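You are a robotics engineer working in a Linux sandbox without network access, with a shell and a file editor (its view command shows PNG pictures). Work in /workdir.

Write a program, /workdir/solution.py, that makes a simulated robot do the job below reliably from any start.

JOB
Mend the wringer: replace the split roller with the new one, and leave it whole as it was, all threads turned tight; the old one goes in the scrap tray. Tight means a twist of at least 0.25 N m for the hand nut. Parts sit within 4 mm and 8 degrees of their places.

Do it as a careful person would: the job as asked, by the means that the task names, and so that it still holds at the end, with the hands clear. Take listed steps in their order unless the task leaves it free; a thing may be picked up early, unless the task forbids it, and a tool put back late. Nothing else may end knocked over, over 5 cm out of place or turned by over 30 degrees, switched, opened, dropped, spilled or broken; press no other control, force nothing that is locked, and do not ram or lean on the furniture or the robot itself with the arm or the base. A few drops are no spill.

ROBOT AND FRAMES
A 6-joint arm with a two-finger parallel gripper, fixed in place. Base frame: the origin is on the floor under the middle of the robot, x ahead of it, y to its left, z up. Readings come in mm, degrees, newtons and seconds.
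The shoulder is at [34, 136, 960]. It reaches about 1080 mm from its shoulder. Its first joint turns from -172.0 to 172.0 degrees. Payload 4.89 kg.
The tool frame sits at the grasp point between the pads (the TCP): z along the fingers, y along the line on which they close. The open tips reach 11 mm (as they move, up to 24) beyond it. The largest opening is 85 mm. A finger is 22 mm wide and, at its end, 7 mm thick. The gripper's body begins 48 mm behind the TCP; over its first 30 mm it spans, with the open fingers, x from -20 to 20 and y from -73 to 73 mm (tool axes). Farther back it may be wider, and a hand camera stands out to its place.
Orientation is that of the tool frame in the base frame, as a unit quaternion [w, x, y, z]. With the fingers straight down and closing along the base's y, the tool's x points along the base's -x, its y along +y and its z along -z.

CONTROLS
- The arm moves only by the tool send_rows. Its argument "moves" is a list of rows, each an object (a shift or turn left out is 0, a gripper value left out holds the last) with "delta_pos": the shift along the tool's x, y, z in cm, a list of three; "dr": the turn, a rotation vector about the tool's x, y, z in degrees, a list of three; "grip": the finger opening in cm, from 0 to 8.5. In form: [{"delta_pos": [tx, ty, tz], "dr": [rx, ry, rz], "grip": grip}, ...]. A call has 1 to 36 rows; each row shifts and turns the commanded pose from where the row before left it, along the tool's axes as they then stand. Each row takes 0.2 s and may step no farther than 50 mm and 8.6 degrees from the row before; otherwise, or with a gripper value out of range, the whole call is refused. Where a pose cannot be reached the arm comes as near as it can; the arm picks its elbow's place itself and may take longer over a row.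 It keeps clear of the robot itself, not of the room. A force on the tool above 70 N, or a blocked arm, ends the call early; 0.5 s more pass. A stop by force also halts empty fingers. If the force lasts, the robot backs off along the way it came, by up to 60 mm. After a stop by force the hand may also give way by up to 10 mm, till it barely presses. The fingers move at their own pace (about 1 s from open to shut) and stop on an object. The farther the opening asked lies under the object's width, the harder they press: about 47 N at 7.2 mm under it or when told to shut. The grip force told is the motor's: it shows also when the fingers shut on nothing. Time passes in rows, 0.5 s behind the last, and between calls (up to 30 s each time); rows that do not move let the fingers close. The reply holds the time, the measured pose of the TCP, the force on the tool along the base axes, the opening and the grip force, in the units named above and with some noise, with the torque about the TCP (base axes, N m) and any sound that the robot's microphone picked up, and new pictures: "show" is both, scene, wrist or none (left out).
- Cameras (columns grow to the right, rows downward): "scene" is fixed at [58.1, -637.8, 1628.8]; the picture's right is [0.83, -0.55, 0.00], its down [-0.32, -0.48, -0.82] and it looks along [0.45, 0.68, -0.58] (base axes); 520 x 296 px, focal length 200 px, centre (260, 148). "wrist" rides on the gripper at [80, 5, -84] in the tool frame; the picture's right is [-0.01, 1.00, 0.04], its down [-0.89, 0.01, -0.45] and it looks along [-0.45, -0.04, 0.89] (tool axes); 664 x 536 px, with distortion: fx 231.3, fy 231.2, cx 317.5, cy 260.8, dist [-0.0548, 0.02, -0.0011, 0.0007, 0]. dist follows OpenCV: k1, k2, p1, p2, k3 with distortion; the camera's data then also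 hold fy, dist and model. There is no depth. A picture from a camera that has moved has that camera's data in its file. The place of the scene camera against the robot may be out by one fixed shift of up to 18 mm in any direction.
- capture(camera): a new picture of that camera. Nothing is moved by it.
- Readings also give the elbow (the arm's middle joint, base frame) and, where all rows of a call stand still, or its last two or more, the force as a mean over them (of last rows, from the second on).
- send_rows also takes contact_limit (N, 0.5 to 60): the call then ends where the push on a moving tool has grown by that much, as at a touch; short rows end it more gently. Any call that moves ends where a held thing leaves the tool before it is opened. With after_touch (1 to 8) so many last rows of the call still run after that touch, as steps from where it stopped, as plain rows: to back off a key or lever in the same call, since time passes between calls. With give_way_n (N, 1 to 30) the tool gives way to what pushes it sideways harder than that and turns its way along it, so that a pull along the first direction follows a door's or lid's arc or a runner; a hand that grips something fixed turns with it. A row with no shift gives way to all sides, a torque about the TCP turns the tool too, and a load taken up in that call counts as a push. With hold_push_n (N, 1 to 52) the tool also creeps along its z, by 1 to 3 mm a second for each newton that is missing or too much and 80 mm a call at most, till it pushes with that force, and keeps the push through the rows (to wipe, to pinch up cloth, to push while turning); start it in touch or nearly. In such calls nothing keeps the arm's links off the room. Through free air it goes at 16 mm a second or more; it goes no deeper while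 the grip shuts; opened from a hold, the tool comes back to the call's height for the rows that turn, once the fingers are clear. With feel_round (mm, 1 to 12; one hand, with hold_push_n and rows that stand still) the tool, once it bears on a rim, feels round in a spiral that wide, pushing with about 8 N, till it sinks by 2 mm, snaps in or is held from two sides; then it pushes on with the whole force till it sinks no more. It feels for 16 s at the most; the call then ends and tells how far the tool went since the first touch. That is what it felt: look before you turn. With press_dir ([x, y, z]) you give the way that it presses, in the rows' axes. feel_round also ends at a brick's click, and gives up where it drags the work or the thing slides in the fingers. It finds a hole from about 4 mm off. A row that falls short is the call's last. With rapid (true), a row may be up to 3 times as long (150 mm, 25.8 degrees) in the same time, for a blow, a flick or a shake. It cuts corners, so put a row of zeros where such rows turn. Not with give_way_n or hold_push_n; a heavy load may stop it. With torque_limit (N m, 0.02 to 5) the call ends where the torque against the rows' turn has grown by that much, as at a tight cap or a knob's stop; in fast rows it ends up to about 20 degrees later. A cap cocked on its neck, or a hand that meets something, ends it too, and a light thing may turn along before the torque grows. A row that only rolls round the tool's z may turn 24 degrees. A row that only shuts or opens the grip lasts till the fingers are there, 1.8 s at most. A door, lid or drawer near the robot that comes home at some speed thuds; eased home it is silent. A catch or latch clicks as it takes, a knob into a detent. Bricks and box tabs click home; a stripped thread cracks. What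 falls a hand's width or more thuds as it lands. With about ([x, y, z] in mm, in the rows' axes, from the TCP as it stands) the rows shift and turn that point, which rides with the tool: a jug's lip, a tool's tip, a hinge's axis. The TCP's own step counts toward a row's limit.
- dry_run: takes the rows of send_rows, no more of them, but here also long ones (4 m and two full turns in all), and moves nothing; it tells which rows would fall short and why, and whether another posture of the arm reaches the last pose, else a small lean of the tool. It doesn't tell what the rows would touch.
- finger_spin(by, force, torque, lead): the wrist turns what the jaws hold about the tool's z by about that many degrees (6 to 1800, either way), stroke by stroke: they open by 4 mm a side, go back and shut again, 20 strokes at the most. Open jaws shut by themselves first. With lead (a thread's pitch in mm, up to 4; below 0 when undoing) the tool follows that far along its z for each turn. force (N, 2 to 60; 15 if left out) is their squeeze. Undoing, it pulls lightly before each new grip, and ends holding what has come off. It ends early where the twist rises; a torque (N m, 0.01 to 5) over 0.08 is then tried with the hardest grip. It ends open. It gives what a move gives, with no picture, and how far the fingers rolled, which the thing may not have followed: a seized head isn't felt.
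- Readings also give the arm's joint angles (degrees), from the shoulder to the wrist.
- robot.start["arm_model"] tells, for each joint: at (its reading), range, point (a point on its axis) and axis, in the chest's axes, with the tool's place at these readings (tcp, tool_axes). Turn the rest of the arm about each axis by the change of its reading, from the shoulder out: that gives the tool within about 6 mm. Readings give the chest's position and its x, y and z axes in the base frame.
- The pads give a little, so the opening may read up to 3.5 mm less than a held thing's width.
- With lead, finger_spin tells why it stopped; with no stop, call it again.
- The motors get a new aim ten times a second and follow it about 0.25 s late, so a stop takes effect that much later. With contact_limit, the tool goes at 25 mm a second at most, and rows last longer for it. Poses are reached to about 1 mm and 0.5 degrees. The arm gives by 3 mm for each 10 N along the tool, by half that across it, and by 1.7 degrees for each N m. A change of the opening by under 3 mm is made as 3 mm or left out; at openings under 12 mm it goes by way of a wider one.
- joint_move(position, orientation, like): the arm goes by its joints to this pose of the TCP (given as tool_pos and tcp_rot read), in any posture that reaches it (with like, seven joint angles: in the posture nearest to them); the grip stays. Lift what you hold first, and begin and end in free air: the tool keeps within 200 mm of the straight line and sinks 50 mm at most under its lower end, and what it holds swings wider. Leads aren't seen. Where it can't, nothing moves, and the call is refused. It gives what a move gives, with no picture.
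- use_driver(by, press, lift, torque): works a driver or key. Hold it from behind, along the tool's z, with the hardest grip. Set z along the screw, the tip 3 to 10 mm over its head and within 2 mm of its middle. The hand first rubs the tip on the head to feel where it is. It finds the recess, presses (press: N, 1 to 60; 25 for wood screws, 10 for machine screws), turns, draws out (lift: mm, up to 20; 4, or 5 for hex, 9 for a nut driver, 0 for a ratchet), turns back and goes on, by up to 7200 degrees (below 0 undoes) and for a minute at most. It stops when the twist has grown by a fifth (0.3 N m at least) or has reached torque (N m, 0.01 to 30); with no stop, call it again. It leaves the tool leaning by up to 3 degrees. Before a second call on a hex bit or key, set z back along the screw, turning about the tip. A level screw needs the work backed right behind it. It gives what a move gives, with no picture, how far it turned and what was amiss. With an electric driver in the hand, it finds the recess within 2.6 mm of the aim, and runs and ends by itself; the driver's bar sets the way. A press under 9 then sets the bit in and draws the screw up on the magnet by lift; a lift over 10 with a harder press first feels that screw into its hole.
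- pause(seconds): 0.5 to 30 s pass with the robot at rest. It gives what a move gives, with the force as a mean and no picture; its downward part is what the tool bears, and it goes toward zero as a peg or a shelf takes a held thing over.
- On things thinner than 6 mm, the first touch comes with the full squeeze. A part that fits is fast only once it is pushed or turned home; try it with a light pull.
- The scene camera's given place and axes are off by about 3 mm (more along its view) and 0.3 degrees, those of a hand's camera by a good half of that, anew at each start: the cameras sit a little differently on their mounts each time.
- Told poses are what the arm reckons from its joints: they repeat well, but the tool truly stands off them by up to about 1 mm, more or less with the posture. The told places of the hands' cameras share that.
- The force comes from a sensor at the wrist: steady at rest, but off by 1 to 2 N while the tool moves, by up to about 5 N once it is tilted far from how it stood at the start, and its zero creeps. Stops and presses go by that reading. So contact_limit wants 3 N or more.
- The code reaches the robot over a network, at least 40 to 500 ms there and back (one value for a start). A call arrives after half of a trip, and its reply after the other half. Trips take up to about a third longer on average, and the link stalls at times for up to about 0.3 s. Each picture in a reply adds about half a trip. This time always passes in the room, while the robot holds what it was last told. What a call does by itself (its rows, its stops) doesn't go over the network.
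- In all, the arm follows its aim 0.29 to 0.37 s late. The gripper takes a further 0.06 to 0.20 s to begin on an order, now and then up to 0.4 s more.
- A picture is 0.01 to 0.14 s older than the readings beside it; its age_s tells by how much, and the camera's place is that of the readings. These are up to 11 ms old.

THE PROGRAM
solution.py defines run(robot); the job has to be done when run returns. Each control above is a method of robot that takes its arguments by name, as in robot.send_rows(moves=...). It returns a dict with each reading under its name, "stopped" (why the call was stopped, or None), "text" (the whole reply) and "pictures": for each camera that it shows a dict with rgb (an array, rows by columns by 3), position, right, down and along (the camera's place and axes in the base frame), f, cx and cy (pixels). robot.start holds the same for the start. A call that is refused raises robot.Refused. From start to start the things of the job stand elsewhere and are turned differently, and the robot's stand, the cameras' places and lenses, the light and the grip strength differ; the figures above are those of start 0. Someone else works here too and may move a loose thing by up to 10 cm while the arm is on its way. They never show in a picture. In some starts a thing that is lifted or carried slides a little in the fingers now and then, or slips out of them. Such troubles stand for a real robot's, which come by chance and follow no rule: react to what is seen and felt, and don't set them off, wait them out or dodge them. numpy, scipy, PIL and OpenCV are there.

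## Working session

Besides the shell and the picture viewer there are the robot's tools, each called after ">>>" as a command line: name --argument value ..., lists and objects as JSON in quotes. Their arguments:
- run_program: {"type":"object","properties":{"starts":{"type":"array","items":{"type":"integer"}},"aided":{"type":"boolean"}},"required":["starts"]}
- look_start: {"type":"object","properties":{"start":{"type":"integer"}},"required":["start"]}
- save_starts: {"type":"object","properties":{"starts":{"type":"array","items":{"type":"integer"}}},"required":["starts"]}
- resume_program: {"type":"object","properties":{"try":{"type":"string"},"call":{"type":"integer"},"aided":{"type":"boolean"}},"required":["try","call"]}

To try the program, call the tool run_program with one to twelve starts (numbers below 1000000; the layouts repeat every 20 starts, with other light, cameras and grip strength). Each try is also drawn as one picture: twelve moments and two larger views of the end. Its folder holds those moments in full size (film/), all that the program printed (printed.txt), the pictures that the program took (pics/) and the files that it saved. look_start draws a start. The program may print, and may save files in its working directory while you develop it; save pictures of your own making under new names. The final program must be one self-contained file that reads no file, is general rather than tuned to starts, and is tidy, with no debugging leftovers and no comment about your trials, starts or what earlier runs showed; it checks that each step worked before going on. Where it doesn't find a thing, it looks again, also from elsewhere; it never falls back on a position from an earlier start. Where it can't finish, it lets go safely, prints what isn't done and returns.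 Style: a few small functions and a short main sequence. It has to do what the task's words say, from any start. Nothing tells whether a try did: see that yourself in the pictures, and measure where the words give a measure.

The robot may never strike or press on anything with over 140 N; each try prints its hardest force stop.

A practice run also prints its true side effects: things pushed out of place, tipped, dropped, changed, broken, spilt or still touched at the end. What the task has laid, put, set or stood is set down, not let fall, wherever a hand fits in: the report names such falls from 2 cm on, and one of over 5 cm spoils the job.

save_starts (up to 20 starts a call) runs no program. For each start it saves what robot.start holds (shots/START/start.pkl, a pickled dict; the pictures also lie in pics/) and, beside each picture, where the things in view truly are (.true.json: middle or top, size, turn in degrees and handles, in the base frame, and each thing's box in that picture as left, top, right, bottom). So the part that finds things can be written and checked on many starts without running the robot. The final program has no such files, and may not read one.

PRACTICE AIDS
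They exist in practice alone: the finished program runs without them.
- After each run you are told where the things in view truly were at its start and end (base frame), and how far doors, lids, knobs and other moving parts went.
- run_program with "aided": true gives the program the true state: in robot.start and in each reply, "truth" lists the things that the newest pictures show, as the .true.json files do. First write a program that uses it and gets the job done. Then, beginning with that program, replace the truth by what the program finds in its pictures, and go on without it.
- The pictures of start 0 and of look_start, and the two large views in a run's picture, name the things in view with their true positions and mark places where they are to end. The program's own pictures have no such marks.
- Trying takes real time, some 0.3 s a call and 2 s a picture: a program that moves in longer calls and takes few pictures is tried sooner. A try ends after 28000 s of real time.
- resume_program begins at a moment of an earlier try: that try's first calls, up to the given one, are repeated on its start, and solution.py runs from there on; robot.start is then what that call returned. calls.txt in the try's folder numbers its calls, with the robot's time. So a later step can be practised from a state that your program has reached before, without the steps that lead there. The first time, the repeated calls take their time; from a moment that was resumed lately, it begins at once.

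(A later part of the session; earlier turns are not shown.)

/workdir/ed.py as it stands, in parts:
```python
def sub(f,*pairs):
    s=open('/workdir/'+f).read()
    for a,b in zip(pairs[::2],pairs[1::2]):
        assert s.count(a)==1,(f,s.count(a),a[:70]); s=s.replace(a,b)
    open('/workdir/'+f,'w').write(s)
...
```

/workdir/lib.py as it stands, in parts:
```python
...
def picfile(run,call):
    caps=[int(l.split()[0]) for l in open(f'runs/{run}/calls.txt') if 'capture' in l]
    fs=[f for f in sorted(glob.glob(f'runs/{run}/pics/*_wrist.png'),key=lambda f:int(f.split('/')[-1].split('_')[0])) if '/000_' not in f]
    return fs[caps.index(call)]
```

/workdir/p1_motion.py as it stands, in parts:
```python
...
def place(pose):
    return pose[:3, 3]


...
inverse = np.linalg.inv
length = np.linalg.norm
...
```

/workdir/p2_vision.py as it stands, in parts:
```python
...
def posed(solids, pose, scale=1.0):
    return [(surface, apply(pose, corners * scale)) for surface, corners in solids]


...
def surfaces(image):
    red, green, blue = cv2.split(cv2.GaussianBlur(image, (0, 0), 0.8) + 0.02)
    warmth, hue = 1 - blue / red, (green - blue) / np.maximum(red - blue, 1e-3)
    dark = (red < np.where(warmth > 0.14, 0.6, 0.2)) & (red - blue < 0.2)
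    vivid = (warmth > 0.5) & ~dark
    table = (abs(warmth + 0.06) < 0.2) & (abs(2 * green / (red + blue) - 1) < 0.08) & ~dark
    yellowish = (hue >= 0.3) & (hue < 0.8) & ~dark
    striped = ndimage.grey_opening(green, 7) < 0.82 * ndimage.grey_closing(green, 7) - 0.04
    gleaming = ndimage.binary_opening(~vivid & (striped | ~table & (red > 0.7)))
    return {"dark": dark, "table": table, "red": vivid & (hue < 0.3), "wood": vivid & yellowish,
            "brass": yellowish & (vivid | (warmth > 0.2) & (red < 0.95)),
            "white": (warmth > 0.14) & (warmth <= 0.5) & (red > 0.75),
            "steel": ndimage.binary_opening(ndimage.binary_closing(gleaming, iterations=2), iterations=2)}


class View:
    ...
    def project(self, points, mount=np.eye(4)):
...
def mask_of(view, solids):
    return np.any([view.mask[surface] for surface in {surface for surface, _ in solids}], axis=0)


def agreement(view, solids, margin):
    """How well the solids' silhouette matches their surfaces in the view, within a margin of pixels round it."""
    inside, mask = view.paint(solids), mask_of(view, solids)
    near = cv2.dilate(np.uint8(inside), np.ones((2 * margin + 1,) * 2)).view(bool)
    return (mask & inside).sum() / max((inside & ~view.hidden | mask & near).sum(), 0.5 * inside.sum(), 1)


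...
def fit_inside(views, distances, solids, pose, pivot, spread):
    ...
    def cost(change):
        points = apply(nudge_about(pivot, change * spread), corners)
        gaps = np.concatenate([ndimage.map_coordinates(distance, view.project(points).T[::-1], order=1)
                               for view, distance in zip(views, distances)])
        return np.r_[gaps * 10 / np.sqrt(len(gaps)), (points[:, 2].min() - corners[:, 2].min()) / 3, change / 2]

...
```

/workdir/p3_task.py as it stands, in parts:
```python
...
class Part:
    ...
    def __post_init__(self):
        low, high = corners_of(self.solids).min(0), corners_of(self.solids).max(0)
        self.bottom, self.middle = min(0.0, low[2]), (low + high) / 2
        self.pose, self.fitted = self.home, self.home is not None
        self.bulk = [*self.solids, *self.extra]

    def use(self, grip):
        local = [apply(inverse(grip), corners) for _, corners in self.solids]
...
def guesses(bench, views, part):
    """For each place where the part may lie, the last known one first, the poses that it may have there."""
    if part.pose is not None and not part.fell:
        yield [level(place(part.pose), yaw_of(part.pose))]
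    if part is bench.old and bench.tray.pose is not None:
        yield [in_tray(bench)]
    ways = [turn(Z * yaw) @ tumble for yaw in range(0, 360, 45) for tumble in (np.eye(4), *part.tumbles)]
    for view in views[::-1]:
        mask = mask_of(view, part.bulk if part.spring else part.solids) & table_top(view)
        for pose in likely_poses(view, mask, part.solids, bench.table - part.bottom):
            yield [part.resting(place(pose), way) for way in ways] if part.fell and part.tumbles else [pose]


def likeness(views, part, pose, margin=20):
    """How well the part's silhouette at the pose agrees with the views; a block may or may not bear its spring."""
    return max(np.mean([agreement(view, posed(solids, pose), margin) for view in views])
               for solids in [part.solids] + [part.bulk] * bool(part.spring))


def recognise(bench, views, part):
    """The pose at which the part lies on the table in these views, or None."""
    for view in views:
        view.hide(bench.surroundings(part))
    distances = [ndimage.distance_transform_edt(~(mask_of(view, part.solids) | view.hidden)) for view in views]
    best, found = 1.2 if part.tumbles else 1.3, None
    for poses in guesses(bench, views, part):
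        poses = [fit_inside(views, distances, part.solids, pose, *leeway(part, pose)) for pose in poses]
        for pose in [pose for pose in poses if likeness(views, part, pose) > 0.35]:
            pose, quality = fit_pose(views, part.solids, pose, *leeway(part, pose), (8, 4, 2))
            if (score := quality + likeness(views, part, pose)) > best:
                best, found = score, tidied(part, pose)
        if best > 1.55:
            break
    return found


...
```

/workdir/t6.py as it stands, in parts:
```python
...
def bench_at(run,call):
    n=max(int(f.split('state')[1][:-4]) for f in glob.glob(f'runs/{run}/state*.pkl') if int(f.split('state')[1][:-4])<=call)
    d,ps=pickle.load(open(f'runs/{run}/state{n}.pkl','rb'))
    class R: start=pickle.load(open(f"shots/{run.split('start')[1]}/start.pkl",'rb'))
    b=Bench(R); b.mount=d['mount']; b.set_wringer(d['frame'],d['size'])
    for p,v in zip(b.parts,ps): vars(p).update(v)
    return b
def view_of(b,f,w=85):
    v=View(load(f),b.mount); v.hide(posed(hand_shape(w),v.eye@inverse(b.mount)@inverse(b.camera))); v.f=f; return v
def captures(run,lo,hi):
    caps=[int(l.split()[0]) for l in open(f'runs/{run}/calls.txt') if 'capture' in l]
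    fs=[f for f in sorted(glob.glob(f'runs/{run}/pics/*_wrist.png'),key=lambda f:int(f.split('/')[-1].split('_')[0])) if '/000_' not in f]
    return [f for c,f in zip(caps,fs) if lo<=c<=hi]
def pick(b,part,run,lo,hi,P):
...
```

```bash
cd /workdir && awk '$1>=195 && $1<=268' runs/021_start116/log.txt | cut -c1-170; echo; awk '$1>=178 && $1<=252' runs/021_start101/log.txt | cut -c1-150
```

```text
 196  471   feel (8,) False [ 0.1 -0.1  0.2] [0.1 0.4 0.6] w 53.6
 198  475   feel (12, 1) False [-2.5 -1.2 -0.1] [-8.1 -2.  -0.2] w 37.2
 200  478   grip [ -7.   -0.   44.7  -9.4  -0.  179.8] tool z [ 0.05 -0.09 -0.99] [-76. -17. 551.] room 9
 202  484   recognised#19 bearing block 1 of 1 [1.65 0.77] [ 362. -631.  691.] [0. 0. 1.] bearing block err [  2.6  -3.8 -30. ] yaw -1.6
 202  484   grip [ -7.   -0.   44.7  -9.4  -0.  179.8] tool z [ 0.05 -0.09 -0.99] [-76. -16. 554.] room 9
 204  486   recognised#20 bearing block 1 of 2 [1.77 0.86] [ 361. -630.  694.] [0. 0. 1.] bearing block err [  2.3  -3.1 -26.7] yaw -0.5
 204  486   coverage 1.00
 204  486   grip [ -7.   -0.   44.7  -9.4  -0.  179.8] tool z [ 0.05 -0.09 -0.99] [-76. -17. 553.] room 9
 206  490   feel (8,) False [ 0.2 -0.7 -0.1] [-0.2 -0.1  0. ] w 40.0
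 207  490   agreement 0.82
 207  490   agreement 0.57
 207  490   agreement 0.48
 209  494   feel (25,) False [ 0.1 -0.1 -0.5] [ 0.1  0.3 -2.1] w 24.1
 209  494   > lower_in bearing block
 211  498    held#21 [-0.9 -0.2  3.4 -0.   1.1 -0.1] q0.58 bearing block err [  2.   -3.2 -22.3] yaw -0.2
 211  498    held#22 [ 3.2 -0.3  4.3 -0.1 -0.1 -0. ] q0.40 bearing block err [  4.4  -7.5 -29.4] yaw -0.2
 211  498    held#23 [ 0.7 -0.1 -0.5 -0.  -0.4 -0. ] q0.17 bearing block err [ -2.3   4.  -27.2] yaw -0.2
 211  498    held#24 [-7.5 -0.3 -2.5 -0.1  2.1 -0.1] q0.52 bearing block err [  3.6  -6.1 -27.1] yaw -0.2
 211  498    held#25 [-1.7 -0.1 -2.6  0.   1.3 -0.1] q0.64 bearing block err [  1.2  -1.7 -20.3] yaw -0.2
 214  509    feel (12, 2.5) False [ 1.5 -2.6  0.8] [ 3.4 -6.3  1.7] w 24.1
 215  510    feel (6, 1.5) True [ 1.5 -2.7 12.6] [ 2.  -4.7 -4. ] w 24.1
 218  514    feel (12, 2.5) False [ 0.6 -1.1  3.3] [ 3.3 -6.   2.2] w 24.1
 219  515    feel (6, 1.5) True [ 0.6 -0.9 12.7] [ 1.8 -5.2 -5. ] w 24.1
 222  519    feel (12, 2.5) False [ 2.5 -4.1  5.5] [ 13.4 -24.1   0.9] w 24.1
 223  520    feel (6, 1.5) True [ 2.5 -4.1 19.4] [ 0.5 -1.2 -2.3] w 24.1
 226  525    feel (12, 2.5) False [-0.1 -3.5  3.2] [-2.3 -6.1  1.5] w 24.1
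 227  526    feel (6, 1.5) True [-0.2 -3.4 14.9] [-1.  -4.6 -4.9] w 24.1
 230  530    feel (12, 2.5) False [ 3.2 -1.5  6.8] [ 9.5 -9.1  3.8] w 24.1
 231  531    feel (6, 1.5) True [ 2.9 -1.8 19.2] [ 0.4  0.7 -1.7] w 24.1
 234  535    feel (12, 2.5) False [-0.4 -2.   3.1] [-5.7 -4.5  1.9] w 24.1
 235  536    feel (6, 1.5) True [-0.2 -2.2 14.4] [-2.5 -0.8 -3. ] w 24.1
 238  540    feel (12, 2.5) True [ 3.6 -3.   6.6] [ 0.   0.2 -2.1] w 24.1
 241  544    feel (12, 2.5) True [ 1.  -4.2 12.5] [ 0.3 -0.2 -2.3] w 24.1
 244  548    feel (12, 2.5) False [ 1.1 -1.   1.8] [ 4.9 -1.2  0.9] w 24.1
 245  550    feel (6, 1.5) True [ 1.2 -0.9 11.1] [ 0.9  0.4 -1.9] w 24.1
 247  552  > put_in bearing block
 247  552   grip [ -2.4   0.   13.8  -0.  -10.    0. ] tool z [ 0.15  0.09 -0.98] [-73.  76. 722.] room 10
 249  566   feel (8,) False [ 0.1 -0.4 -0.3] [-0.2  0.7  0.5] w 53.2
 251  570   feel (12, 1) False [ 1.6  1.4 -0.2] [0.1 4.6 0.7] w 37.2
 252  571   grip 53 54.0 [-0.4  0.7  0.2] tq before -0.26
 253  572   grip [-7.   0.  44.7 -0.  -6.   0. ] tool z [-0.05  0.09 -0.99] [-68.  -9. 615.] room 9
 255  578   recognised#26 bearing block 1 of 4 [1.45 0.65] [ 439. -587.  696.] [0. 0. 1.] bearing block err [  4.2  -5.7 -25. ] yaw 0.4
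 255  578   coverage 0.82
 255  578   grip [-7.   0.  44.7 -0.  -6.   0. ] tool z [-0.05  0.09 -0.99] [-68.  -9. 620.] room 9
 257  582   feel (8,) False [ 0.5 -0.6 -0.2] [-0.1  0.6  1. ] w 40.0
 258  582   agreement 0.82
 258  582   agreement 0.39
 258  582   agreement 0.49
 260  587   feel (25,) False [ 0.6 -0.5 -0.6] [ 0.1  0.4 -1.5] w 24.1
 260  587   > lower_in bearing block
 262  590    held#27 [ 6.1 -0.1  2.  -0.1 -0.9 -0. ] q0.64 bearing block err [  0.8  -1.4 -22.5] yaw -0.2
 262  590    held#28 [ 3.4 -0.2  4.2 -0.  -0.8 -0.1] q0.49 bearing block err [  1.8  -2.9 -28.2] yaw -0.3
 262  590    held#29 [-3.6 -0.1  1.6 -0.1  0.4  0. ] q0.61 bearing block err [  0.7  -1.1 -21.8] yaw -0.2
 262  590    held#30 [ 0.9  0.1 -0.6  0.  -0.5 -0.1] q0.18 bearing block err [  8.3 -14.5 -26. ] yaw -0.2
 262  590    held#31 [ 5.8 -0.1 -0.5 -0.  -0.6  0. ] q0.43 bearing block err [  1.3  -2.3 -16.9] yaw -0.2
 265  602    feel (12, 2.5) False [ 0.  -0.7  0.6] [ 4.  -5.8  1.1] w 24.1
 266  603    feel (6, 1.5) True [ 0.3 -0.6 11.2] [ 2.3 -4.1 -2.7] w 24.1
 268  606  > put_in top bar
 268  606   grip [ -6.9  -0.   26.8  -0.   -0.  180. ] tool z [ 0. -0. -1.] [-73.  76. 504.] room 11

 178  406    feel (12, 2.5) False [0.5 0.8 0.1] [ 0.   0.9 -4.2] w 35.5
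 179  408    feel (6, 1.5) True [0.6 0.9 8.6] [-0.3  0.1 -3.8] w 35.5
 181  410  > put_in bearing block
 181  410   grip [-20.    0.   12.5  -0.    0.    0. ] tool z [ 0. -0. -1.] [-51.  74. 745.] room 10
 183  425   feel (8,) False [ 0.3 -0.2  0.1] [-0.3  0.3  0.7] w 53.0
 185  429   feel (12, 1) False [-1.  -2.   0.1] [-3.1 -4.5  0.1] w 35.5
 186  431   grip 53 53.0 [-0.4 -0.1  0.1] tq before 0.26
 187  432   grip [ -7.   -0.   44.4  -9.4  -0.  179.8] tool z [ 0.08 -0.06 -0.99] [-57. -21. 585.] room 9
 189  438   recognised#18 bearing block 1 of 1 [1.72 0.83] [ 573. -519.  692.] [0. 0. 1.] bearing block err [  1.9  -1.2 -25.3] yaw 1.6
 189  438   coverage 0.93
 189  438   grip [ -7.   -0.   44.4  -9.4  -0.  179.8] tool z [ 0.09 -0.06 -0.99] [-57. -22. 586.] room 9
 191  442   feel (8,) False [ 0.5 -0.2  0.5] [-0.3 -0.4  0.4] w 40.2
 192  442   agreement 0.80
 192  442   agreement 0.56
 192  442   agreement 0.28
 194  446   feel (25,) False [-0.1  0.4 -0.9] [ 0.1  0.1 -1.6] w 23.8
 194  446   > lower_in bearing block
 196  449    held#19 [ 0.2  0.2  2.7 -0.   1.   0.1] q0.67 bearing block err [  1.9  -2.1 -23.2] yaw -0.3
 198  456    feel (12, 2.5) True [-0.3  0.1 50.9] [-0.2 -0.3  0.6] w 23.8
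 201  464    feel (12, 2.5) False [ 1.4 -0.4  0. ] [ 6.1 -4.5  0.3] w 23.8
 202  466    feel (6, 1.5) True [ 1.6 -0.2  5.3] [ 3.1 -2.4  0.7] w 23.8
 204  469  > put_in bearing block
 204  469   grip [-20.    0.   12.5  -0.    0.    0. ] tool z [ 0. -0. -1.] [-51.  74. 745.] room 10
 206  482   feel (8,) False [-0.2  0.3 -0.1] [-0.2 -0.1  0.2] w 52.6
 208  486   feel (12, 1) False [1.1 2.2 0.1] [1.4 4.1 0.5] w 35.5
 210  489   grip [-7.   0.  44.4 -0.  -6.   0. ] tool z [-0.08  0.06 -0.99] [-48. -12. 642.] room 9
 212  495   recognised#20 bearing block 1 of 1 [1.65 0.79] [ 626. -446.  692.] [0. 0. 1.] bearing block err [  0.6  -0.6 -25.3] yaw 0.9
 212  495   coverage 1.00
 212  495   grip [-7.   0.  44.4 -0.  -6.   0. ] tool z [-0.09  0.06 -0.99] [-48. -13. 641.] room 9
 214  499   feel (8,) False [-0.   0.1 -0.1] [-0.6  0.1  0. ] w 40.2
 215  499   agreement 0.89
 215  499   agreement 0.50
 215  499   agreement 0.26
 217  503   feel (25,) False [-0.1  0.4  0.1] [-0.4  0.4 -1.6] w 23.8
 217  503   > lower_in bearing block
 219  506    held#21 [-1.8  0.1 -1.8  0.   1.5  0.1] q0.68 bearing block err [  2.2  -1.7 -27.1] yaw 0.4
 222  517    feel (12, 2.5) False [ 1.3 -1.3  1.9] [ 3.6 -3.8 -0.8] w 23.8
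 223  520    feel (6, 1.5) False [ 1.  -1.5  1.7] [ 4.2 -3.  -0.7] w 23.8
 223  520    TROUBLE lower_in the bearing block did not go into its place
 223  520   TROUBLE put_in the bearing block did not go into its place
 223  520  > free_hand bearing block
 224  525   feel (25,) False [-1.7  0.9  0.5] [-0.6  0.3 -2.2] w 23.8
 224  525   > set_down bearing block
 226  528    held#22 [ 1.2  0.1  2.8  0.  -1.2  0.1] q0.69 bearing block err [  0.   -0.3 -24.2] yaw -0.3
 228  531    feel (8,) False [ 0.1 -0.1 -0.1] [-0.6  0.4 -1. ] w 23.8
 229  534    feel (4, 1.5) True [ 0.5 -0.3 13. ] [-0.7  0.1  0.1] w 23.8
 231  536  > put_in bearing block
 231  536   grip [-20.    0.   12.5  -0.    0.    0. ] tool z [ 0. -0. -1.] [-51.  74. 745.] room 10
 233  549   feel (8,) False [0.2 0.6 0.3] [-0.1 -0.1  0.4] w 52.6
 235  553   feel (12, 1) False [3.  4.7 0.3] [3.6 8.9 1.4] w 35.5
 237  556   grip [-7.   0.  44.4 -0.  -6.   0. ] tool z [-0.09  0.06 -0.99] [-48. -13. 641.] room 9
 239  562   recognised#23 bearing block 1 of 2 [1.57 0.72] [ 626. -445.  691.] [0. 0. 1.] bearing block err [  0.9  -0.1 -26.1] yaw 1.2
 239  562   coverage 0.96
 239  562   grip [-7.   0.  44.4 -0.  -6.   0. ] tool z [-0.09  0.06 -0.99] [-48. -14. 641.] room 9
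 241  566   feel (8,) False [0.5 0.7 0.2] [-0.6  0.4  0.1] w 40.2
 242  566   agreement 0.85
 242  566   agreement 0.51
 242  566   agreement 0.25
 244  570   feel (25,) False [ 1.2  0.3 -0.3] [-1.   0.2 -1.7] w 23.8
 244  570   > lower_in bearing block
 246  574    held#24 [-0.8  0.1  0.2  0.1  0.5  0.1] q0.62 bearing block err [  1.6  -1.7 -26.1] yaw 0.2
 246  574    held#25 [-3.5 -0.2  3.5 -0.   0.6  0. ] q0.56 bearing block err [  3.4  -2.6 -30.7] yaw 0.1
 246  574    held#26 [ 0.9  0.2 -2.1  0.   0.3  0. ] q0.27 bearing block err [ -7.8   5.  -27.3] yaw 0.1
 246  574    held#27 [ 8.1 -0.2 -1.4  0.  -1.1  0.1] q0.50 bearing block err [  2.7  -2.1 -28.7] yaw 0.2
 246  574    held#28 [ 2.5  0.3 -1.7  0.1 -1.7  0.1] q0.75 bearing block err [ -0.4  -0.4 -20. ] yaw 0.2
 249  584    feel (12, 2.5) False [-0.1 -0.6  2.3] [-5.   0.  -0.5] w 23.8
 250  587    feel (6, 1.5) True [-0.  -0.4  8.9] [-1.3  0.3 -0.4] w 23.8
 252  589  > put_in top bar
 252  589   grip [ -5.1  -0.   26.9  -0.   -0.  180. ] tool z [ 0. -0. -1.] [-53.  73. 549.] room 11
```

```bash
cd /workdir && ls runs/021_start116/f2[0156]*; python3 - <<'E'
import cv2,numpy as np,glob
fs=['runs/021_start116/f204_20.jpg','runs/021_start116/f255_26.jpg','runs/021_start116/f211_21.jpg','runs/021_start116/f262_27.jpg']
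ims=[cv2.resize(cv2.imread(f)[120:400,180:460],None,fx=2.2,fy=2.2,interpolation=cv2.INTER_CUBIC) for f in fs]
cv2.imwrite('m.png',np.vstack([np.hstack(ims[:2]),np.hstack(ims[2:])]))
E
```

```text
runs/021_start116/f202_19.jpg
runs/021_start116/f204_20.jpg
runs/021_start116/f211_21.jpg
runs/021_start116/f211_22.jpg
runs/021_start116/f211_23.jpg
runs/021_start116/f211_24.jpg
runs/021_start116/f211_25.jpg
runs/021_start116/f255_26.jpg
runs/021_start116/f262_27.jpg
runs/021_start116/f262_28.jpg
runs/021_start116/f262_29.jpg
runs/021_start116/f262_30.jpg
runs/021_start116/f262_31.jpg
```

View /workdir/m.png

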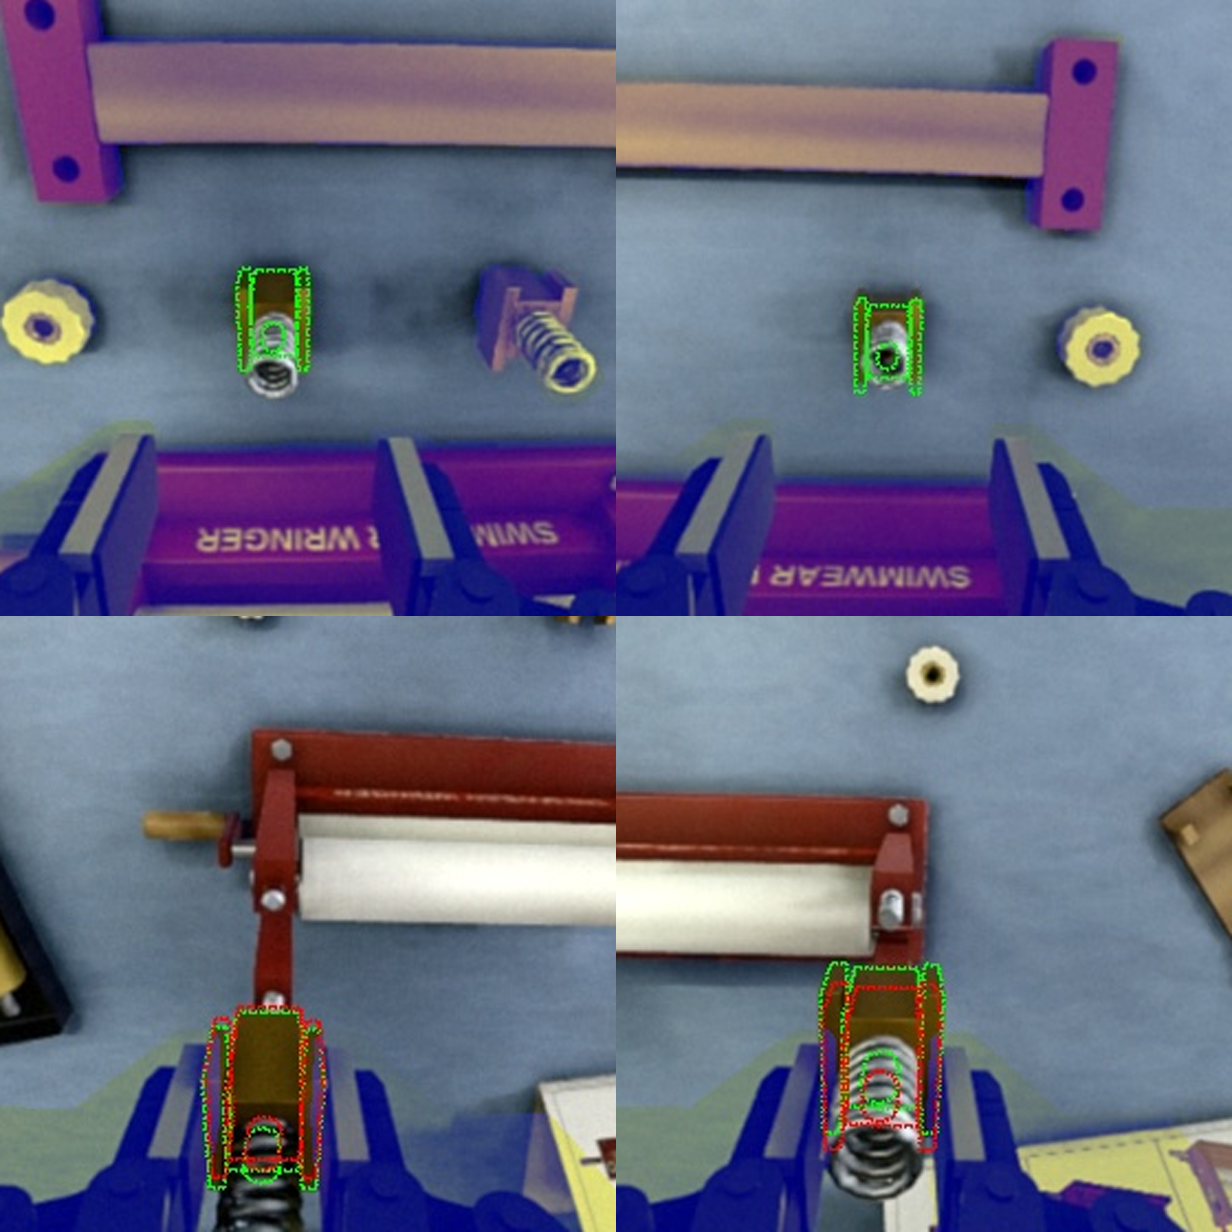

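```bash
cd /workdir && cat t6.py lib.py ed.py; grep -h "recognised.*bearing block" runs/021_*/log.txt | sed 's/.*err//' | tr '\n' ' '
```

```text
# offline recognition on pictures of earlier runs
from lib import *
import collections,pickle,time,sys,os
def bench_at(run,call):
    n=max(int(f.split('state')[1][:-4]) for f in glob.glob(f'runs/{run}/state*.pkl') if int(f.split('state')[1][:-4])<=call)
    d,ps=pickle.load(open(f'runs/{run}/state{n}.pkl','rb'))
    class R: start=pickle.load(open(f"shots/{run.split('start')[1]}/start.pkl",'rb'))
    b=Bench(R); b.mount=d['mount']; b.set_wringer(d['frame'],d['size'])
    for p,v in zip(b.parts,ps): vars(p).update(v)
    return b
def view_of(b,f,w=85):
    v=View(load(f),b.mount); v.hide(posed(hand_shape(w),v.eye@inverse(b.mount)@inverse(b.camera))); v.f=f; return v
def captures(run,lo,hi):
    caps=[int(l.split()[0]) for l in open(f'runs/{run}/calls.txt') if 'capture' in l]
    fs=[f for f in sorted(glob.glob(f'runs/{run}/pics/*_wrist.png'),key=lambda f:int(f.split('/')[-1].split('_')[0])) if '/000_' not in f]
    return [f for c,f in zip(caps,fs) if lo<=c<=hi]
def pick(b,part,run,lo,hi,P):
    vs=[view_of(b,f) for f in captures(run,lo,hi)]
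    ok=[]
    for v in vs:
        v.hide(b.surroundings(part)); p=v.project(P)
        if (lo!=345 or v.eye[2,3]>b.table+330) and 40<p[0]<620 and 40<p[1]<400 and not v.hidden[int(p[1]),int(p[0])]: ok.append(v)
    def cost(pair):
        d=[place(v.eye)-P for v in pair]; ang=np.degrees(np.arccos(min(1,unit(d[0])@unit(d[1]))))
        return abs(ang-26)*20+length(d[0])+length(d[1])
    return [view_of(b,v.f) for v in min(itertools.combinations(ok,2),key=cost)]
def show(v,solids,P,r):
    im=cv2.imread(v.f); z=160/r; p=v.project(P)
    M=np.array([[z,0,160-z*p[0]],[0,z,160-z*p[1]]]); im[v.hidden,0]=120; im=cv2.warpAffine(im,M,(320,320),flags=cv2.INTER_CUBIC)
    for _,c in solids:
        for q in v.project(blend(c,*v.outline(c))): cv2.circle(im,tuple(np.int32(M@np.r_[q,1]).tolist()),1,(0,255,0),-1)
    return im
if __name__=='__main__':
  import lib
  _fp=lib.fit_pose
  def fp(views,solids,*a):
    r=_fp(views,solids,*a); l=likeness(views,part,r[0])
    seen[(*(apply(r[0],part.middle)-P)[:2].round(-1).astype(int).tolist(),*r[0][:3,2].round(0).astype(int).tolist())].append((round(float(r[1]+l),2),round(float(r[1]),2)))
    return r
  lib.fit_pose=fp
  ims=[]
  for run,lo,hi,get,P in (('019_start4',236,300,'b.blocks[1]',[630,-391,791]),('019_start7',242,270,'b.nuts[0]',[244,-594,800]),('019_start10',195,215,'b.new',[953,-227,803]),
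     ('019_start2',205,260,'b.blocks[1]',[753,-383,810]),('019_start4',236,300,'b.blocks[1].spring',[362,-629,779]),('019_start11',170,200,'b.new',[754,-262,776]),('019_start1',290,330,'b.blocks[0].spring',[695,-449,705]),('019_start1',345,450,'b.blocks[0].spring',[695,-449,705]),('019_start6',90,130,'b.nuts[1]',[291,-637,734])):
    b=bench_at(run,lo); part=eval(get); part.fell=True; P=np.array(P,float)
    seen=collections.defaultdict(list); vs=pick(b,part,run,lo,hi,P); t=time.time(); print(run,part.name); pose=recognise(b,vs,part)
    print('  ->',None if pose is None else ((apply(pose,part.middle)-P).round(1),pose[:3,2]),'%.1fs'%(time.time()-t))
    print('    ',sorted([(max(v),k) for k,v in seen.items()])[::-1][:4])
    ims+=[show(v,[] if pose is None else posed(part.solids,pose),P,120 if 'roller' in part.name else 35) for v in vs]
  mont(ims,'v/a.png',6,0.75)
from data import *
from mont import mont
exec(''.join(open(f).read() for f in('p1_motion.py','p2_vision.py','p3_task.py','p4_work.py')))
np.set_printoptions(precision=2,suppress=True,linewidth=220)
def classes(v):
    im=np.full(v.image.shape,90,np.uint8)
    for n,c in(('table',(200,120,60)),('dark',(0,0,0)),('red',(0,0,255)),('wood',(0,200,255)),('white',(255,255,255))): im[v.mask[n]]=c
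    return im
def picfile(run,call):
    caps=[int(l.split()[0]) for l in open(f'runs/{run}/calls.txt') if 'capture' in l]
    fs=[f for f in sorted(glob.glob(f'runs/{run}/pics/*_wrist.png'),key=lambda f:int(f.split('/')[-1].split('_')[0])) if '/000_' not in f]
    return fs[caps.index(call)]
def sub(f,*pairs):
    s=open('/workdir/'+f).read()
    for a,b in zip(pairs[::2],pairs[1::2]):
        assert s.count(a)==1,(f,s.count(a),a[:70]); s=s.replace(a,b)
    open('/workdir/'+f,'w').write(s)
def span(f,a,b,new):
    s=open('/workdir/'+f).read(); i=s.index(a); j=s.index(b,i+1) if b else len(s)
    open('/workdir/'+f,'w').write(s[:i]+new+s[j:])
 [  1.4  -0.4 -25.1] yaw 0.2  [ -0.2  -0.2 -25.2] yaw 0.6  [  1.9  -1.2 -25.3] yaw 1.6  [  0.6  -0.6 -25.3] yaw 0.9  [  0.9  -0.1 -26.1] yaw 1.2  [  2.1  -1.4 -27.6] yaw 0.6  [  1.5  -0.8 -27.6] yaw 0.9  [  0.3  -0.6 -23.1] yaw 0.5  [  0.2   0.7 -22.9] yaw 1.0  [  1.5  -0.3 -27.5] yaw 0.5  [  1.5   0.3 -27.1] yaw 1.0  [  0.1  -1.  -25.1] yaw -0.0  [  0.3  -0.9 -25.6] yaw 0.5  [  1.1  -1.4 -28.7] yaw 1.5  [  0.5  -1.3 -29.8] yaw 0.4  [  1.   -0.3 -26.8] yaw 1.2  [  0.5   0.7 -27.3] yaw 0.6  [  0.2  -0.3 -29.3] yaw -0.9  [  0.2  -0.6 -29.3] yaw 0.5  [  1.2  -0.2 -25.1] yaw 0.5  [  0.5  -0.  -25. ] yaw 1.5  [  0.4  -0.6 -27.3] yaw -0.1  [ -1.   -0.  -26.6] yaw 0.0  [  2.6  -3.8 -30. ] yaw -1.6  [  2.3  -3.1 -26.7] yaw -0.5  [  4.2  -5.7 -25. ] yaw 0.4 
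```

```bash
cd /workdir && sed -i "s|shots/{run.split('start')\[1\]}/start.pkl|shots/{int(run.split('start')[1])%20}/start.pkl|" t6.py && cat > t7.py <<'E'
# offline recognition of normal cases: t7.py RUN [name]
from t6 import *
import re,multiprocessing as mp
def one(job):
    run,call,name,nv,P,true=job
    b=bench_at(run,call-1)
    c=[p for p in b.parts if p.name==name]
    part=min(c,key=lambda p:0 if p.pose is None else length(place(p.pose)-P))
    if name=='split roller': return
    if name=='scrap tray' and not b.old.fitted: return
    w=85 if nv>1 else {'bearing block':27,'hand nut':33,'top bar':31.5,'new roller':42}[name]*b.size+26
    vs=[view_of(b,f,min(w,85)) for f in captures(run,0,call)[-nv:]]
    pose=recognise(b,vs,part)
    if pose is None: return name,nv,run,call,None
    e=inverse(b.frame)[:3,:3]@(place(pose)-true)
    return name,nv,run,call,np.r_[e[:2],pose[2,3]+part.bottom-b.table,likeness(vs,part,pose)]
jobs=[]
for f in sorted(glob.glob(f'runs/{sys.argv[1]}_*/log.txt')):
    seen=set()
    for l in open(f):
        m=re.search(r'^ *(\d+) .*recognised#\d+ (.*) (\d) of \d+ \[.*?\] \[(.*?)\] \[.*?\] .* err \[(.*)\]',l)
        if m and (len(sys.argv)<3 or sys.argv[2] in m[2]) and m[3]!='3' and not (m[2]=='scrap tray' and m[2] in seen):
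            seen.add(m[2]); P=np.array(m[4].split(),float); jobs.append((f.split('/')[1],int(m[1]),m[2],int(m[3]),P,P-np.array(m[5].split(),float)))
D=collections.defaultdict(list)
for r in mp.Pool().map(one,jobs):
    if r: D[r[:2]].append(r[2:])
for k,v in sorted(D.items()):
    E=np.array([x[2] for x in v if x[2] is not None])
    print(k,len(v),'none',[x[:2] for x in v if x[2] is None],'mean',E.mean(0),'min',E.min(0),'max',E.max(0))
E
nproc; time python3 t7.py 021
```

```text
2
('bearing block', 1) 26 none [] mean [-0.22  1.46 -4.08  0.88] min [ -1.79  -0.76 -10.32   0.8 ] max [ 1.04  6.88 -1.63  0.93]
('hand nut', 1) 24 none [] mean [ 0.07  0.41 -0.38  0.95] min [-1.84 -1.05 -1.18  0.94] max [1.56 2.17 0.17 0.96]
('new roller', 1) 12 none [] mean [ 1.2  -3.89  1.97  0.94] min [ -1.55 -41.55  -1.14   0.75] max [14.99  1.63  8.26  0.97]
('new roller', 2) 17 none [] mean [-0.35 -0.31  1.24  0.93] min [-1.1  -2.12 -1.54  0.89] max [0.83 2.27 7.81 0.98]
('scrap tray', 2) 12 none [] mean [ 0.02 -1.62  2.84  0.94] min [-1.11 -3.68  1.    0.91] max [1.74 0.17 4.69 0.98]
('top bar', 1) 12 none [] mean [-0.    0.07  0.75  0.95] min [-1.27 -0.74 -0.04  0.93] max [0.88 1.14 2.16 0.96]
('top bar', 2) 3 none [] mean [-0.13  1.07  0.77  0.9 ] min [-0.2  -0.88  0.2   0.89] max [-0.08  4.23  1.22  0.91]
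real	0m26.715s
user	0m49.412s
sys	0m0.830s
```

```bash
cd /workdir && python3 - <<'E'
from ed import *
sub('p2_vision.py',"(points[:, 2].min() - corners[:, 2].min()) / 3, change / 2]","(points[:, 2].min() - corners[:, 2].min()) * 3, change / 2]")
E
python3 t7.py 021; python3 - <<'E'
from ed import *
sub('p3_task.py',"""    distances = [ndimage.distance_transform_edt(~(mask_of(view, part.solids) | view.hidden)) for view in views]""",
"""    distances = [ndimage.distance_transform_edt(~(mask_of(view, part.looks[-1]) | view.hidden)) for view in views]""",
"""mask_of(view, part.bulk if part.spring else part.solids)""","mask_of(view, part.looks[-1])",
'''    """How well the part's silhouette at the pose agrees with the views; a block may or may not bear its spring."""
    return max(np.mean([agreement(view, posed(solids, pose), margin) for view in views])
               for solids in [part.solids] + [part.bulk] * bool(part.spring))''',
'''    """How well the part's silhouette at the pose agrees with the views."""
    return max(np.mean([agreement(view, posed(solids, pose), margin) for view in views]) for solids in part.looks)''',
"""        self.bulk = [*self.solids, *self.extra]
""","""        self.bulk = [*self.solids, *self.extra]
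        self.looks = [self.solids, self.bulk] if self.spring else [self.solids]
""")
E
python3 t7.py 021 block; python3 t6.py
```

```text
('bearing block', 1) 26 none [] mean [-0.17  0.09 -0.44  0.88] min [-1.7  -1.34 -0.9   0.79] max [ 1.08  5.52 -0.06  0.93]
('hand nut', 1) 24 none [] mean [0.02 0.2  0.06 0.95] min [-1.84 -1.18 -0.13  0.94] max [1.5  1.89 0.32 0.97]
('new roller', 1) 12 none [] mean [ 1.23 -3.98  1.93  0.94] min [ -1.55 -42.71  -1.09   0.75] max [15.44  1.64  8.26  0.97]
('new roller', 2) 17 none [] mean [-0.37 -0.32  1.33  0.93] min [-1.16 -2.11 -1.22  0.89] max [0.82 2.2  7.77 0.98]
('scrap tray', 2) 12 none [] mean [-0.21 -1.68  3.41  0.94] min [-1.13 -3.53  2.77  0.91] max [0.5  0.01 4.97 0.98]
('top bar', 1) 12 none [] mean [0.   0.07 0.77 0.95] min [-1.26 -0.74 -0.03  0.93] max [0.88 1.14 2.16 0.96]
('top bar', 2) 3 none [] mean [-0.08  1.07  1.06  0.9 ] min [-0.16 -0.89 -0.01  0.9 ] max [0.06 4.16 1.93 0.91]
('bearing block', 1) 26 none [] mean [-0.17  0.06 -0.33  0.88] min [-1.68 -1.33 -0.74  0.79] max [ 1.08  5.46 -0.11  0.93]
019_start4 bearing block
  -> (array([ 1. , -1.6, -0.1]), array([-0.64, -0.7 ,  0.32])) 6.3s
     [((1.89, 0.94), (0, 0, -1, -1, 0)), ((1.35, 0.51), (0, -10, 0, -1, 0)), ((1.32, 0.46), (10, 0, 0, -1, 0)), ((1.31, 0.48), (0, 0, -1, 0, 0))]
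019_start7 hand nut
  -> (array([-0.3,  1.1,  1.6]), array([-0.28,  0.96, -0.01])) 2.4s
     [((1.57, 0.66), (0, 0, 0, 1, 0)), ((1.44, 0.57), (0, 0, 0, 1, -1)), ((1.22, 0.42), (0, 0, 0, -1, 0)), ((1.13, 0.35), (0, 0, -1, 1, 0))]
019_start10 new roller
  -> (array([-0.1, -0.3,  1.3]), array([0., 0., 1.])) 0.6s
     [((1.71, 0.94), (0, 0, 0, 0, 1))]
019_start2 bearing block
  -> (array([ 1.2,  0.8, -1.5]), array([0.61, 0.7 , 0.37])) 3.3s
     [((1.63, 0.94), (0, 0, 1, 1, 0)), ((1.18, 0.55), (0, 0, 0, 0, 1)), ((1.16, 0.55), (0, 0, 0, -1, 0)), ((1.04, 0.45), (0, 0, -1, -1, 0))]
019_start4 spring
  -> (array([0.4, 2.2, 1. ]), array([-1.  ,  0.05,  0.  ])) 0.8s
     [((1.7, 0.83), (0, 0, 1, 0, 0)), ((1.7, 0.83), (0, 0, -1, 0, 0))]
019_start11 new roller
  -> (array([-1.2,  0.1, -1.7]), array([0.32, 0.24, 0.92])) 0.9s
     [((1.57, 0.71), (0, 0, 0, 0, 1))]
019_start1 spring
  -> None 3.2s
     [((1.01, 0.33), (0, 0, 0, 1, 0)), ((1.01, 0.33), (0, 0, 0, -1, 0)), ((0.85, 0.28), (0, 0, 0, 0, 1)), ((0.78, 0.27), (10, 0, 1, -1, 0))]
019_start1 spring
  -> (array([ 2.6, -0.4, -1. ]), array([-0.53,  0.85, -0.  ])) 2.8s
     [((1.37, 0.59), (0, 0, 1, -1, 0)), ((1.37, 0.59), (0, 0, -1, 1, 0)), ((0.93, 0.42), (10, 0, 1, 0, 0)), ((0.93, 0.42), (10, 0, -1, 0, 0))]
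019_start6 hand nut
  -> (array([ 0.9,  0.6, -1.4]), array([ 0.07,  0.06, -1.  ])) 2.6s
     [((1.68, 0.82), (0, 0, 0, 0, -1)), ((1.47, 0.64), (0, 0, 0, 0, 1)), ((1.32, 0.57), (0, 0, 0, 1, 0)), ((1.27, 0.51), (0, 0, 1, 1, 0))]
```

```bash
cd /workdir && python3 - <<'E'
from t6 import *
ims=[]
for run,call,P in (('021_start116',255,[435,-581,715]),('021_start116',202,[359,-627,715])):
    b=bench_at(run,call); v=view_of(b,picfile(run,call),50); p=v.project(np.array(P,float)).astype(int)
    sl=np.s_[p[1]-40:p[1]+40,p[0]-40:p[0]+40]
    raw=cv2.imread(v.f)[sl]
    ims+=[np.uint8(255*(raw/255)**0.6)]+[np.dstack([np.uint8(v.mask[k][sl])*255]*3) for k in ('brass','steel')]
    if call==255:
        for y in range(18,40): print(y, raw[y,38][::-1], v.image[sl][y,38], v.mask['brass'][sl][y,38])
cv2.imwrite('m.png',cv2.resize(np.vstack([np.hstack(ims[:3]),np.hstack(ims[3:])]),None,fx=4,fy=4,interpolation=cv2.INTER_NEAREST))
E
```

```text
18 [ 80 103 121] [0.75 0.78 0.79] False
19 [ 77  99 116] [0.72 0.75 0.76] False
20 [ 73  95 113] [0.68 0.72 0.74] False
21 [ 68  88 106] [0.64 0.67 0.69] False
22 [ 65  84 100] [0.61 0.64 0.65] False
23 [60 80 94] [0.56 0.61 0.61] False
24 [56 74 89] [0.52 0.56 0.58] False
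25 [50 66 77] [0.47 0.5  0.5 ] False
26 [45 57 62] [0.42 0.43 0.41] False
27 [42 49 48] [0.39 0.37 0.31] False
28 [45 48 43] [0.42 0.36 0.28] False
29 [47 48 41] [0.44 0.36 0.27] False
30 [46 47 40] [0.43 0.36 0.26] False
31 [51 51 43] [0.48 0.39 0.28] False
32 [51 51 41] [0.48 0.39 0.27] True
33 [51 49 34] [0.48 0.37 0.22] True
34 [63 56 29] [0.59 0.42 0.19] True
35 [86 71 32] [0.8  0.54 0.21] True
36 [84 67 20] [0.79 0.51 0.13] True
37 [77 62 18] [0.72 0.47 0.12] True
38 [67 58 30] [0.63 0.44 0.2 ] True
39 [60 60 48] [0.56 0.45 0.31] True
```

View /workdir/m.png

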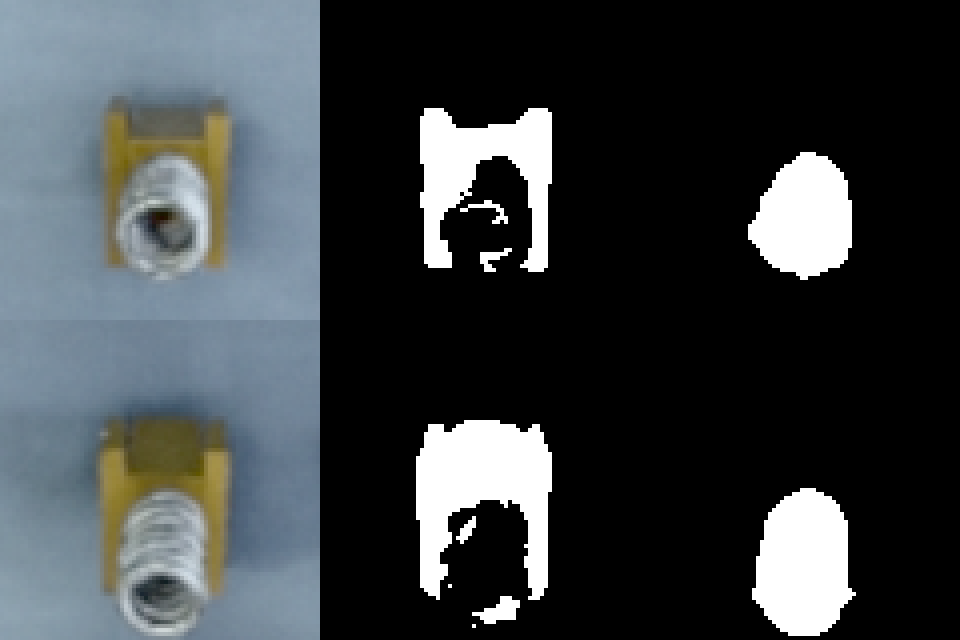

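```bash
cd /workdir && python3 - <<'E'
from ed import *
sub('p2_vision.py',"yellowish = (hue >= 0.3) & (hue < 0.8) & ~dark","yellowish = (hue >= 0.3) & (hue < 0.8) & (red > 0.2)")
E
python3 t7.py 021 block; python3 t6.py | grep -A1 -e '->' | cut -c1-150 | head -12; cat > t8.py <<'E'
# offline in-hand fits: t8.py RUN name ; true pose from the log's error of the first fit
from t6 import *
import re,multiprocessing as mp
for f in sorted(glob.glob(f'runs/{sys.argv[1]}_*/log.txt')):
    last=None; rows=[]
    for l in open(f):
        m=re.search(r'^ *(\d+) .*held#\d+ \[(.*?)\] q(\S+) (.*) err \[(.*)\]',l)
        if m and sys.argv[2] in m[4] and m[1]!=last:
            last=m[1]; v=np.array(m[2].split(),float); rows.append('%s x%.1f z%.1f r%.1f q%s'%(m[1],v[0],v[2],v[4],m[3]))
    print(f.split('/')[1],' | '.join(rows))
E
python3 t8.py 021 block
```

```text
('bearing block', 1) 26 none [] mean [-0.17 -0.19 -0.39  0.91] min [-1.68 -1.28 -4.52  0.87] max [1.09 0.92 0.02 0.94]
  -> (array([ 4.1, -4.6, -1.5]), array([-0.18, -0.85, -0.49])) 6.6s
     [((1.46, 0.61), (0, 0, 0, -1, 0)), ((1.42, 0.57), (0, 0, -1, -1, 0)), ((1.34, 0.51), (0, -10, 0, -1, 0)), ((1.3, 0.53), (0, -10, 1, -1, 0))]
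--
  -> (array([-0.3,  1.1,  1.6]), array([-0.28,  0.96, -0.01])) 2.5s
     [((1.57, 0.66), (0, 0, 0, 1, 0)), ((1.44, 0.57), (0, 0, 0, 1, -1)), ((1.22, 0.42), (0, 0, 0, -1, 0)), ((1.13, 0.35), (0, 0, -1, 1, 0))]
--
  -> (array([-0.1, -0.3,  1.3]), array([0., 0., 1.])) 0.7s
     [((1.71, 0.94), (0, 0, 0, 0, 1))]
--
  -> (array([ 1.3,  0.9, -1.2]), array([0.61, 0.7 , 0.38])) 3.3s
     [((1.6, 0.95), (0, 0, 1, 1, 0)), ((1.19, 0.6), (0, 0, 0, -1, 0)), ((1.09, 0.52), (0, 0, 0, 0, 1)), ((1.06, 0.52), (0, 0, -1, -1, 0))]
--
021_start100 111 x-0.2 z0.9 r0.4 q0.74 | 126 x0.8 z-0.5 r-1.7 q0.77 | 192 x0.8 z-0.5 r0.7 q0.66 | 215 x-1.1 z0.0 r-0.3 q0.69
021_start101 111 x0.9 z-0.2 r0.4 q0.66 | 126 x-0.1 z-2.2 r-0.6 q0.63 | 196 x0.2 z2.7 r1.0 q0.67 | 219 x-1.8 z-1.8 r1.5 q0.68 | 226 x1.2 z2.8 r-1.2 q0.69 | 246 x-0.8 z0.2 r0.5 q0.62
021_start102 116 x0.1 z0.2 r0.6 q0.69 | 131 x0.5 z-2.3 r0.0 q0.61 | 201 x0.3 z1.8 r0.6 q0.69 | 224 x1.5 z2.2 r-1.2 q0.69
021_start103 153 x1.1 z-1.6 r0.0 q0.70 | 168 x0.7 z-1.0 r-1.2 q0.71 | 240 x0.3 z-1.9 r0.3 q0.67 | 261 x-1.1 z-0.6 r-0.1 q0.74
021_start104 126 x0.7 z-1.4 r0.4 q0.76 | 141 x0.0 z-0.7 r-0.5 q0.79 | 214 x-1.9 z0.5 r1.2 q0.74 | 235 x1.4 z2.9 r-1.7 q0.70
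021_start106 126 x1.3 z-0.1 r0.3 q0.65 | 141 x1.5 z-0.4 r-2.0 q0.81 | 207 x-0.3 z1.0 r1.3 q0.81 | 228 x-0.2 z-0.2 r0.5 q0.69
021_start107 121 x0.4 z0.6 r1.0 q0.79 | 136 x-0.5 z-2.7 r0.4 q0.74 | 202 x-0.1 z2.5 r1.8 q0.73 | 223 x1.0 z2.7 r-1.3 q0.74
021_start109 121 x1.6 z-1.7 r0.4 q0.83 | 136 x0.4 z-1.3 r-0.8 q0.63 | 206 x-0.4 z-1.0 r1.3 q0.61 | 227 x0.1 z1.3 r-1.0 q0.76
021_start110 121 x1.0 z0.5 r1.0 q0.71 | 136 x0.6 z0.0 r-1.1 q0.73 | 213 x-0.9 z-2.0 r-0.4 q0.67 | 237 x0.3 z-1.8 r0.2 q0.70
021_start111 116 x0.7 z-0.6 r0.8 q0.68 | 131 x-0.4 z-1.4 r-0.8 q0.79 | 197 x0.3 z1.9 r1.1 q0.71 | 218 x0.3 z1.2 r-1.0 q0.68
021_start113 121 x-0.2 z-0.5 r1.3 q0.72 | 136 x-0.4 z-2.4 r0.0 q0.71 | 202 x1.5 z0.1 r1.5 q0.65 | 226 x0.5 z-1.8 r-0.6 q0.76
021_start116 121 x0.3 z-0.9 r0.4 q0.73 | 136 x-0.4 z-1.5 r-0.7 q0.67 | 211 x-0.9 z3.4 r1.1 q0.58 | 262 x6.1 z2.0 r-0.9 q0.64
```

```bash
cd /workdir && python3 - <<'E'
from t6 import *
ims=[]
b=bench_at('019_start4',236); P=np.array([630,-391,791.]); part=b.blocks[1]
for v in pick(b,part,'019_start4',236,300,P):
    p=v.project(P).astype(int)
    sl=np.s_[p[1]-40:p[1]+40,p[0]-40:p[0]+40]
    raw=cv2.imread(v.f)[sl]
    ims+=[np.uint8(255*(raw/255)**0.6)]+[np.dstack([np.uint8(v.mask[k][sl])*255]*2+[np.uint8(v.mask[k][sl]&~v.mask['dark'][sl])*255]) for k in ('brass','steel')]
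cv2.imwrite('m.png',cv2.resize(np.vstack([np.hstack(ims[:3]),np.hstack(ims[3:])]),None,fx=4,fy=4,interpolation=cv2.INTER_NEAREST))
E
```

```text
(no output)
```

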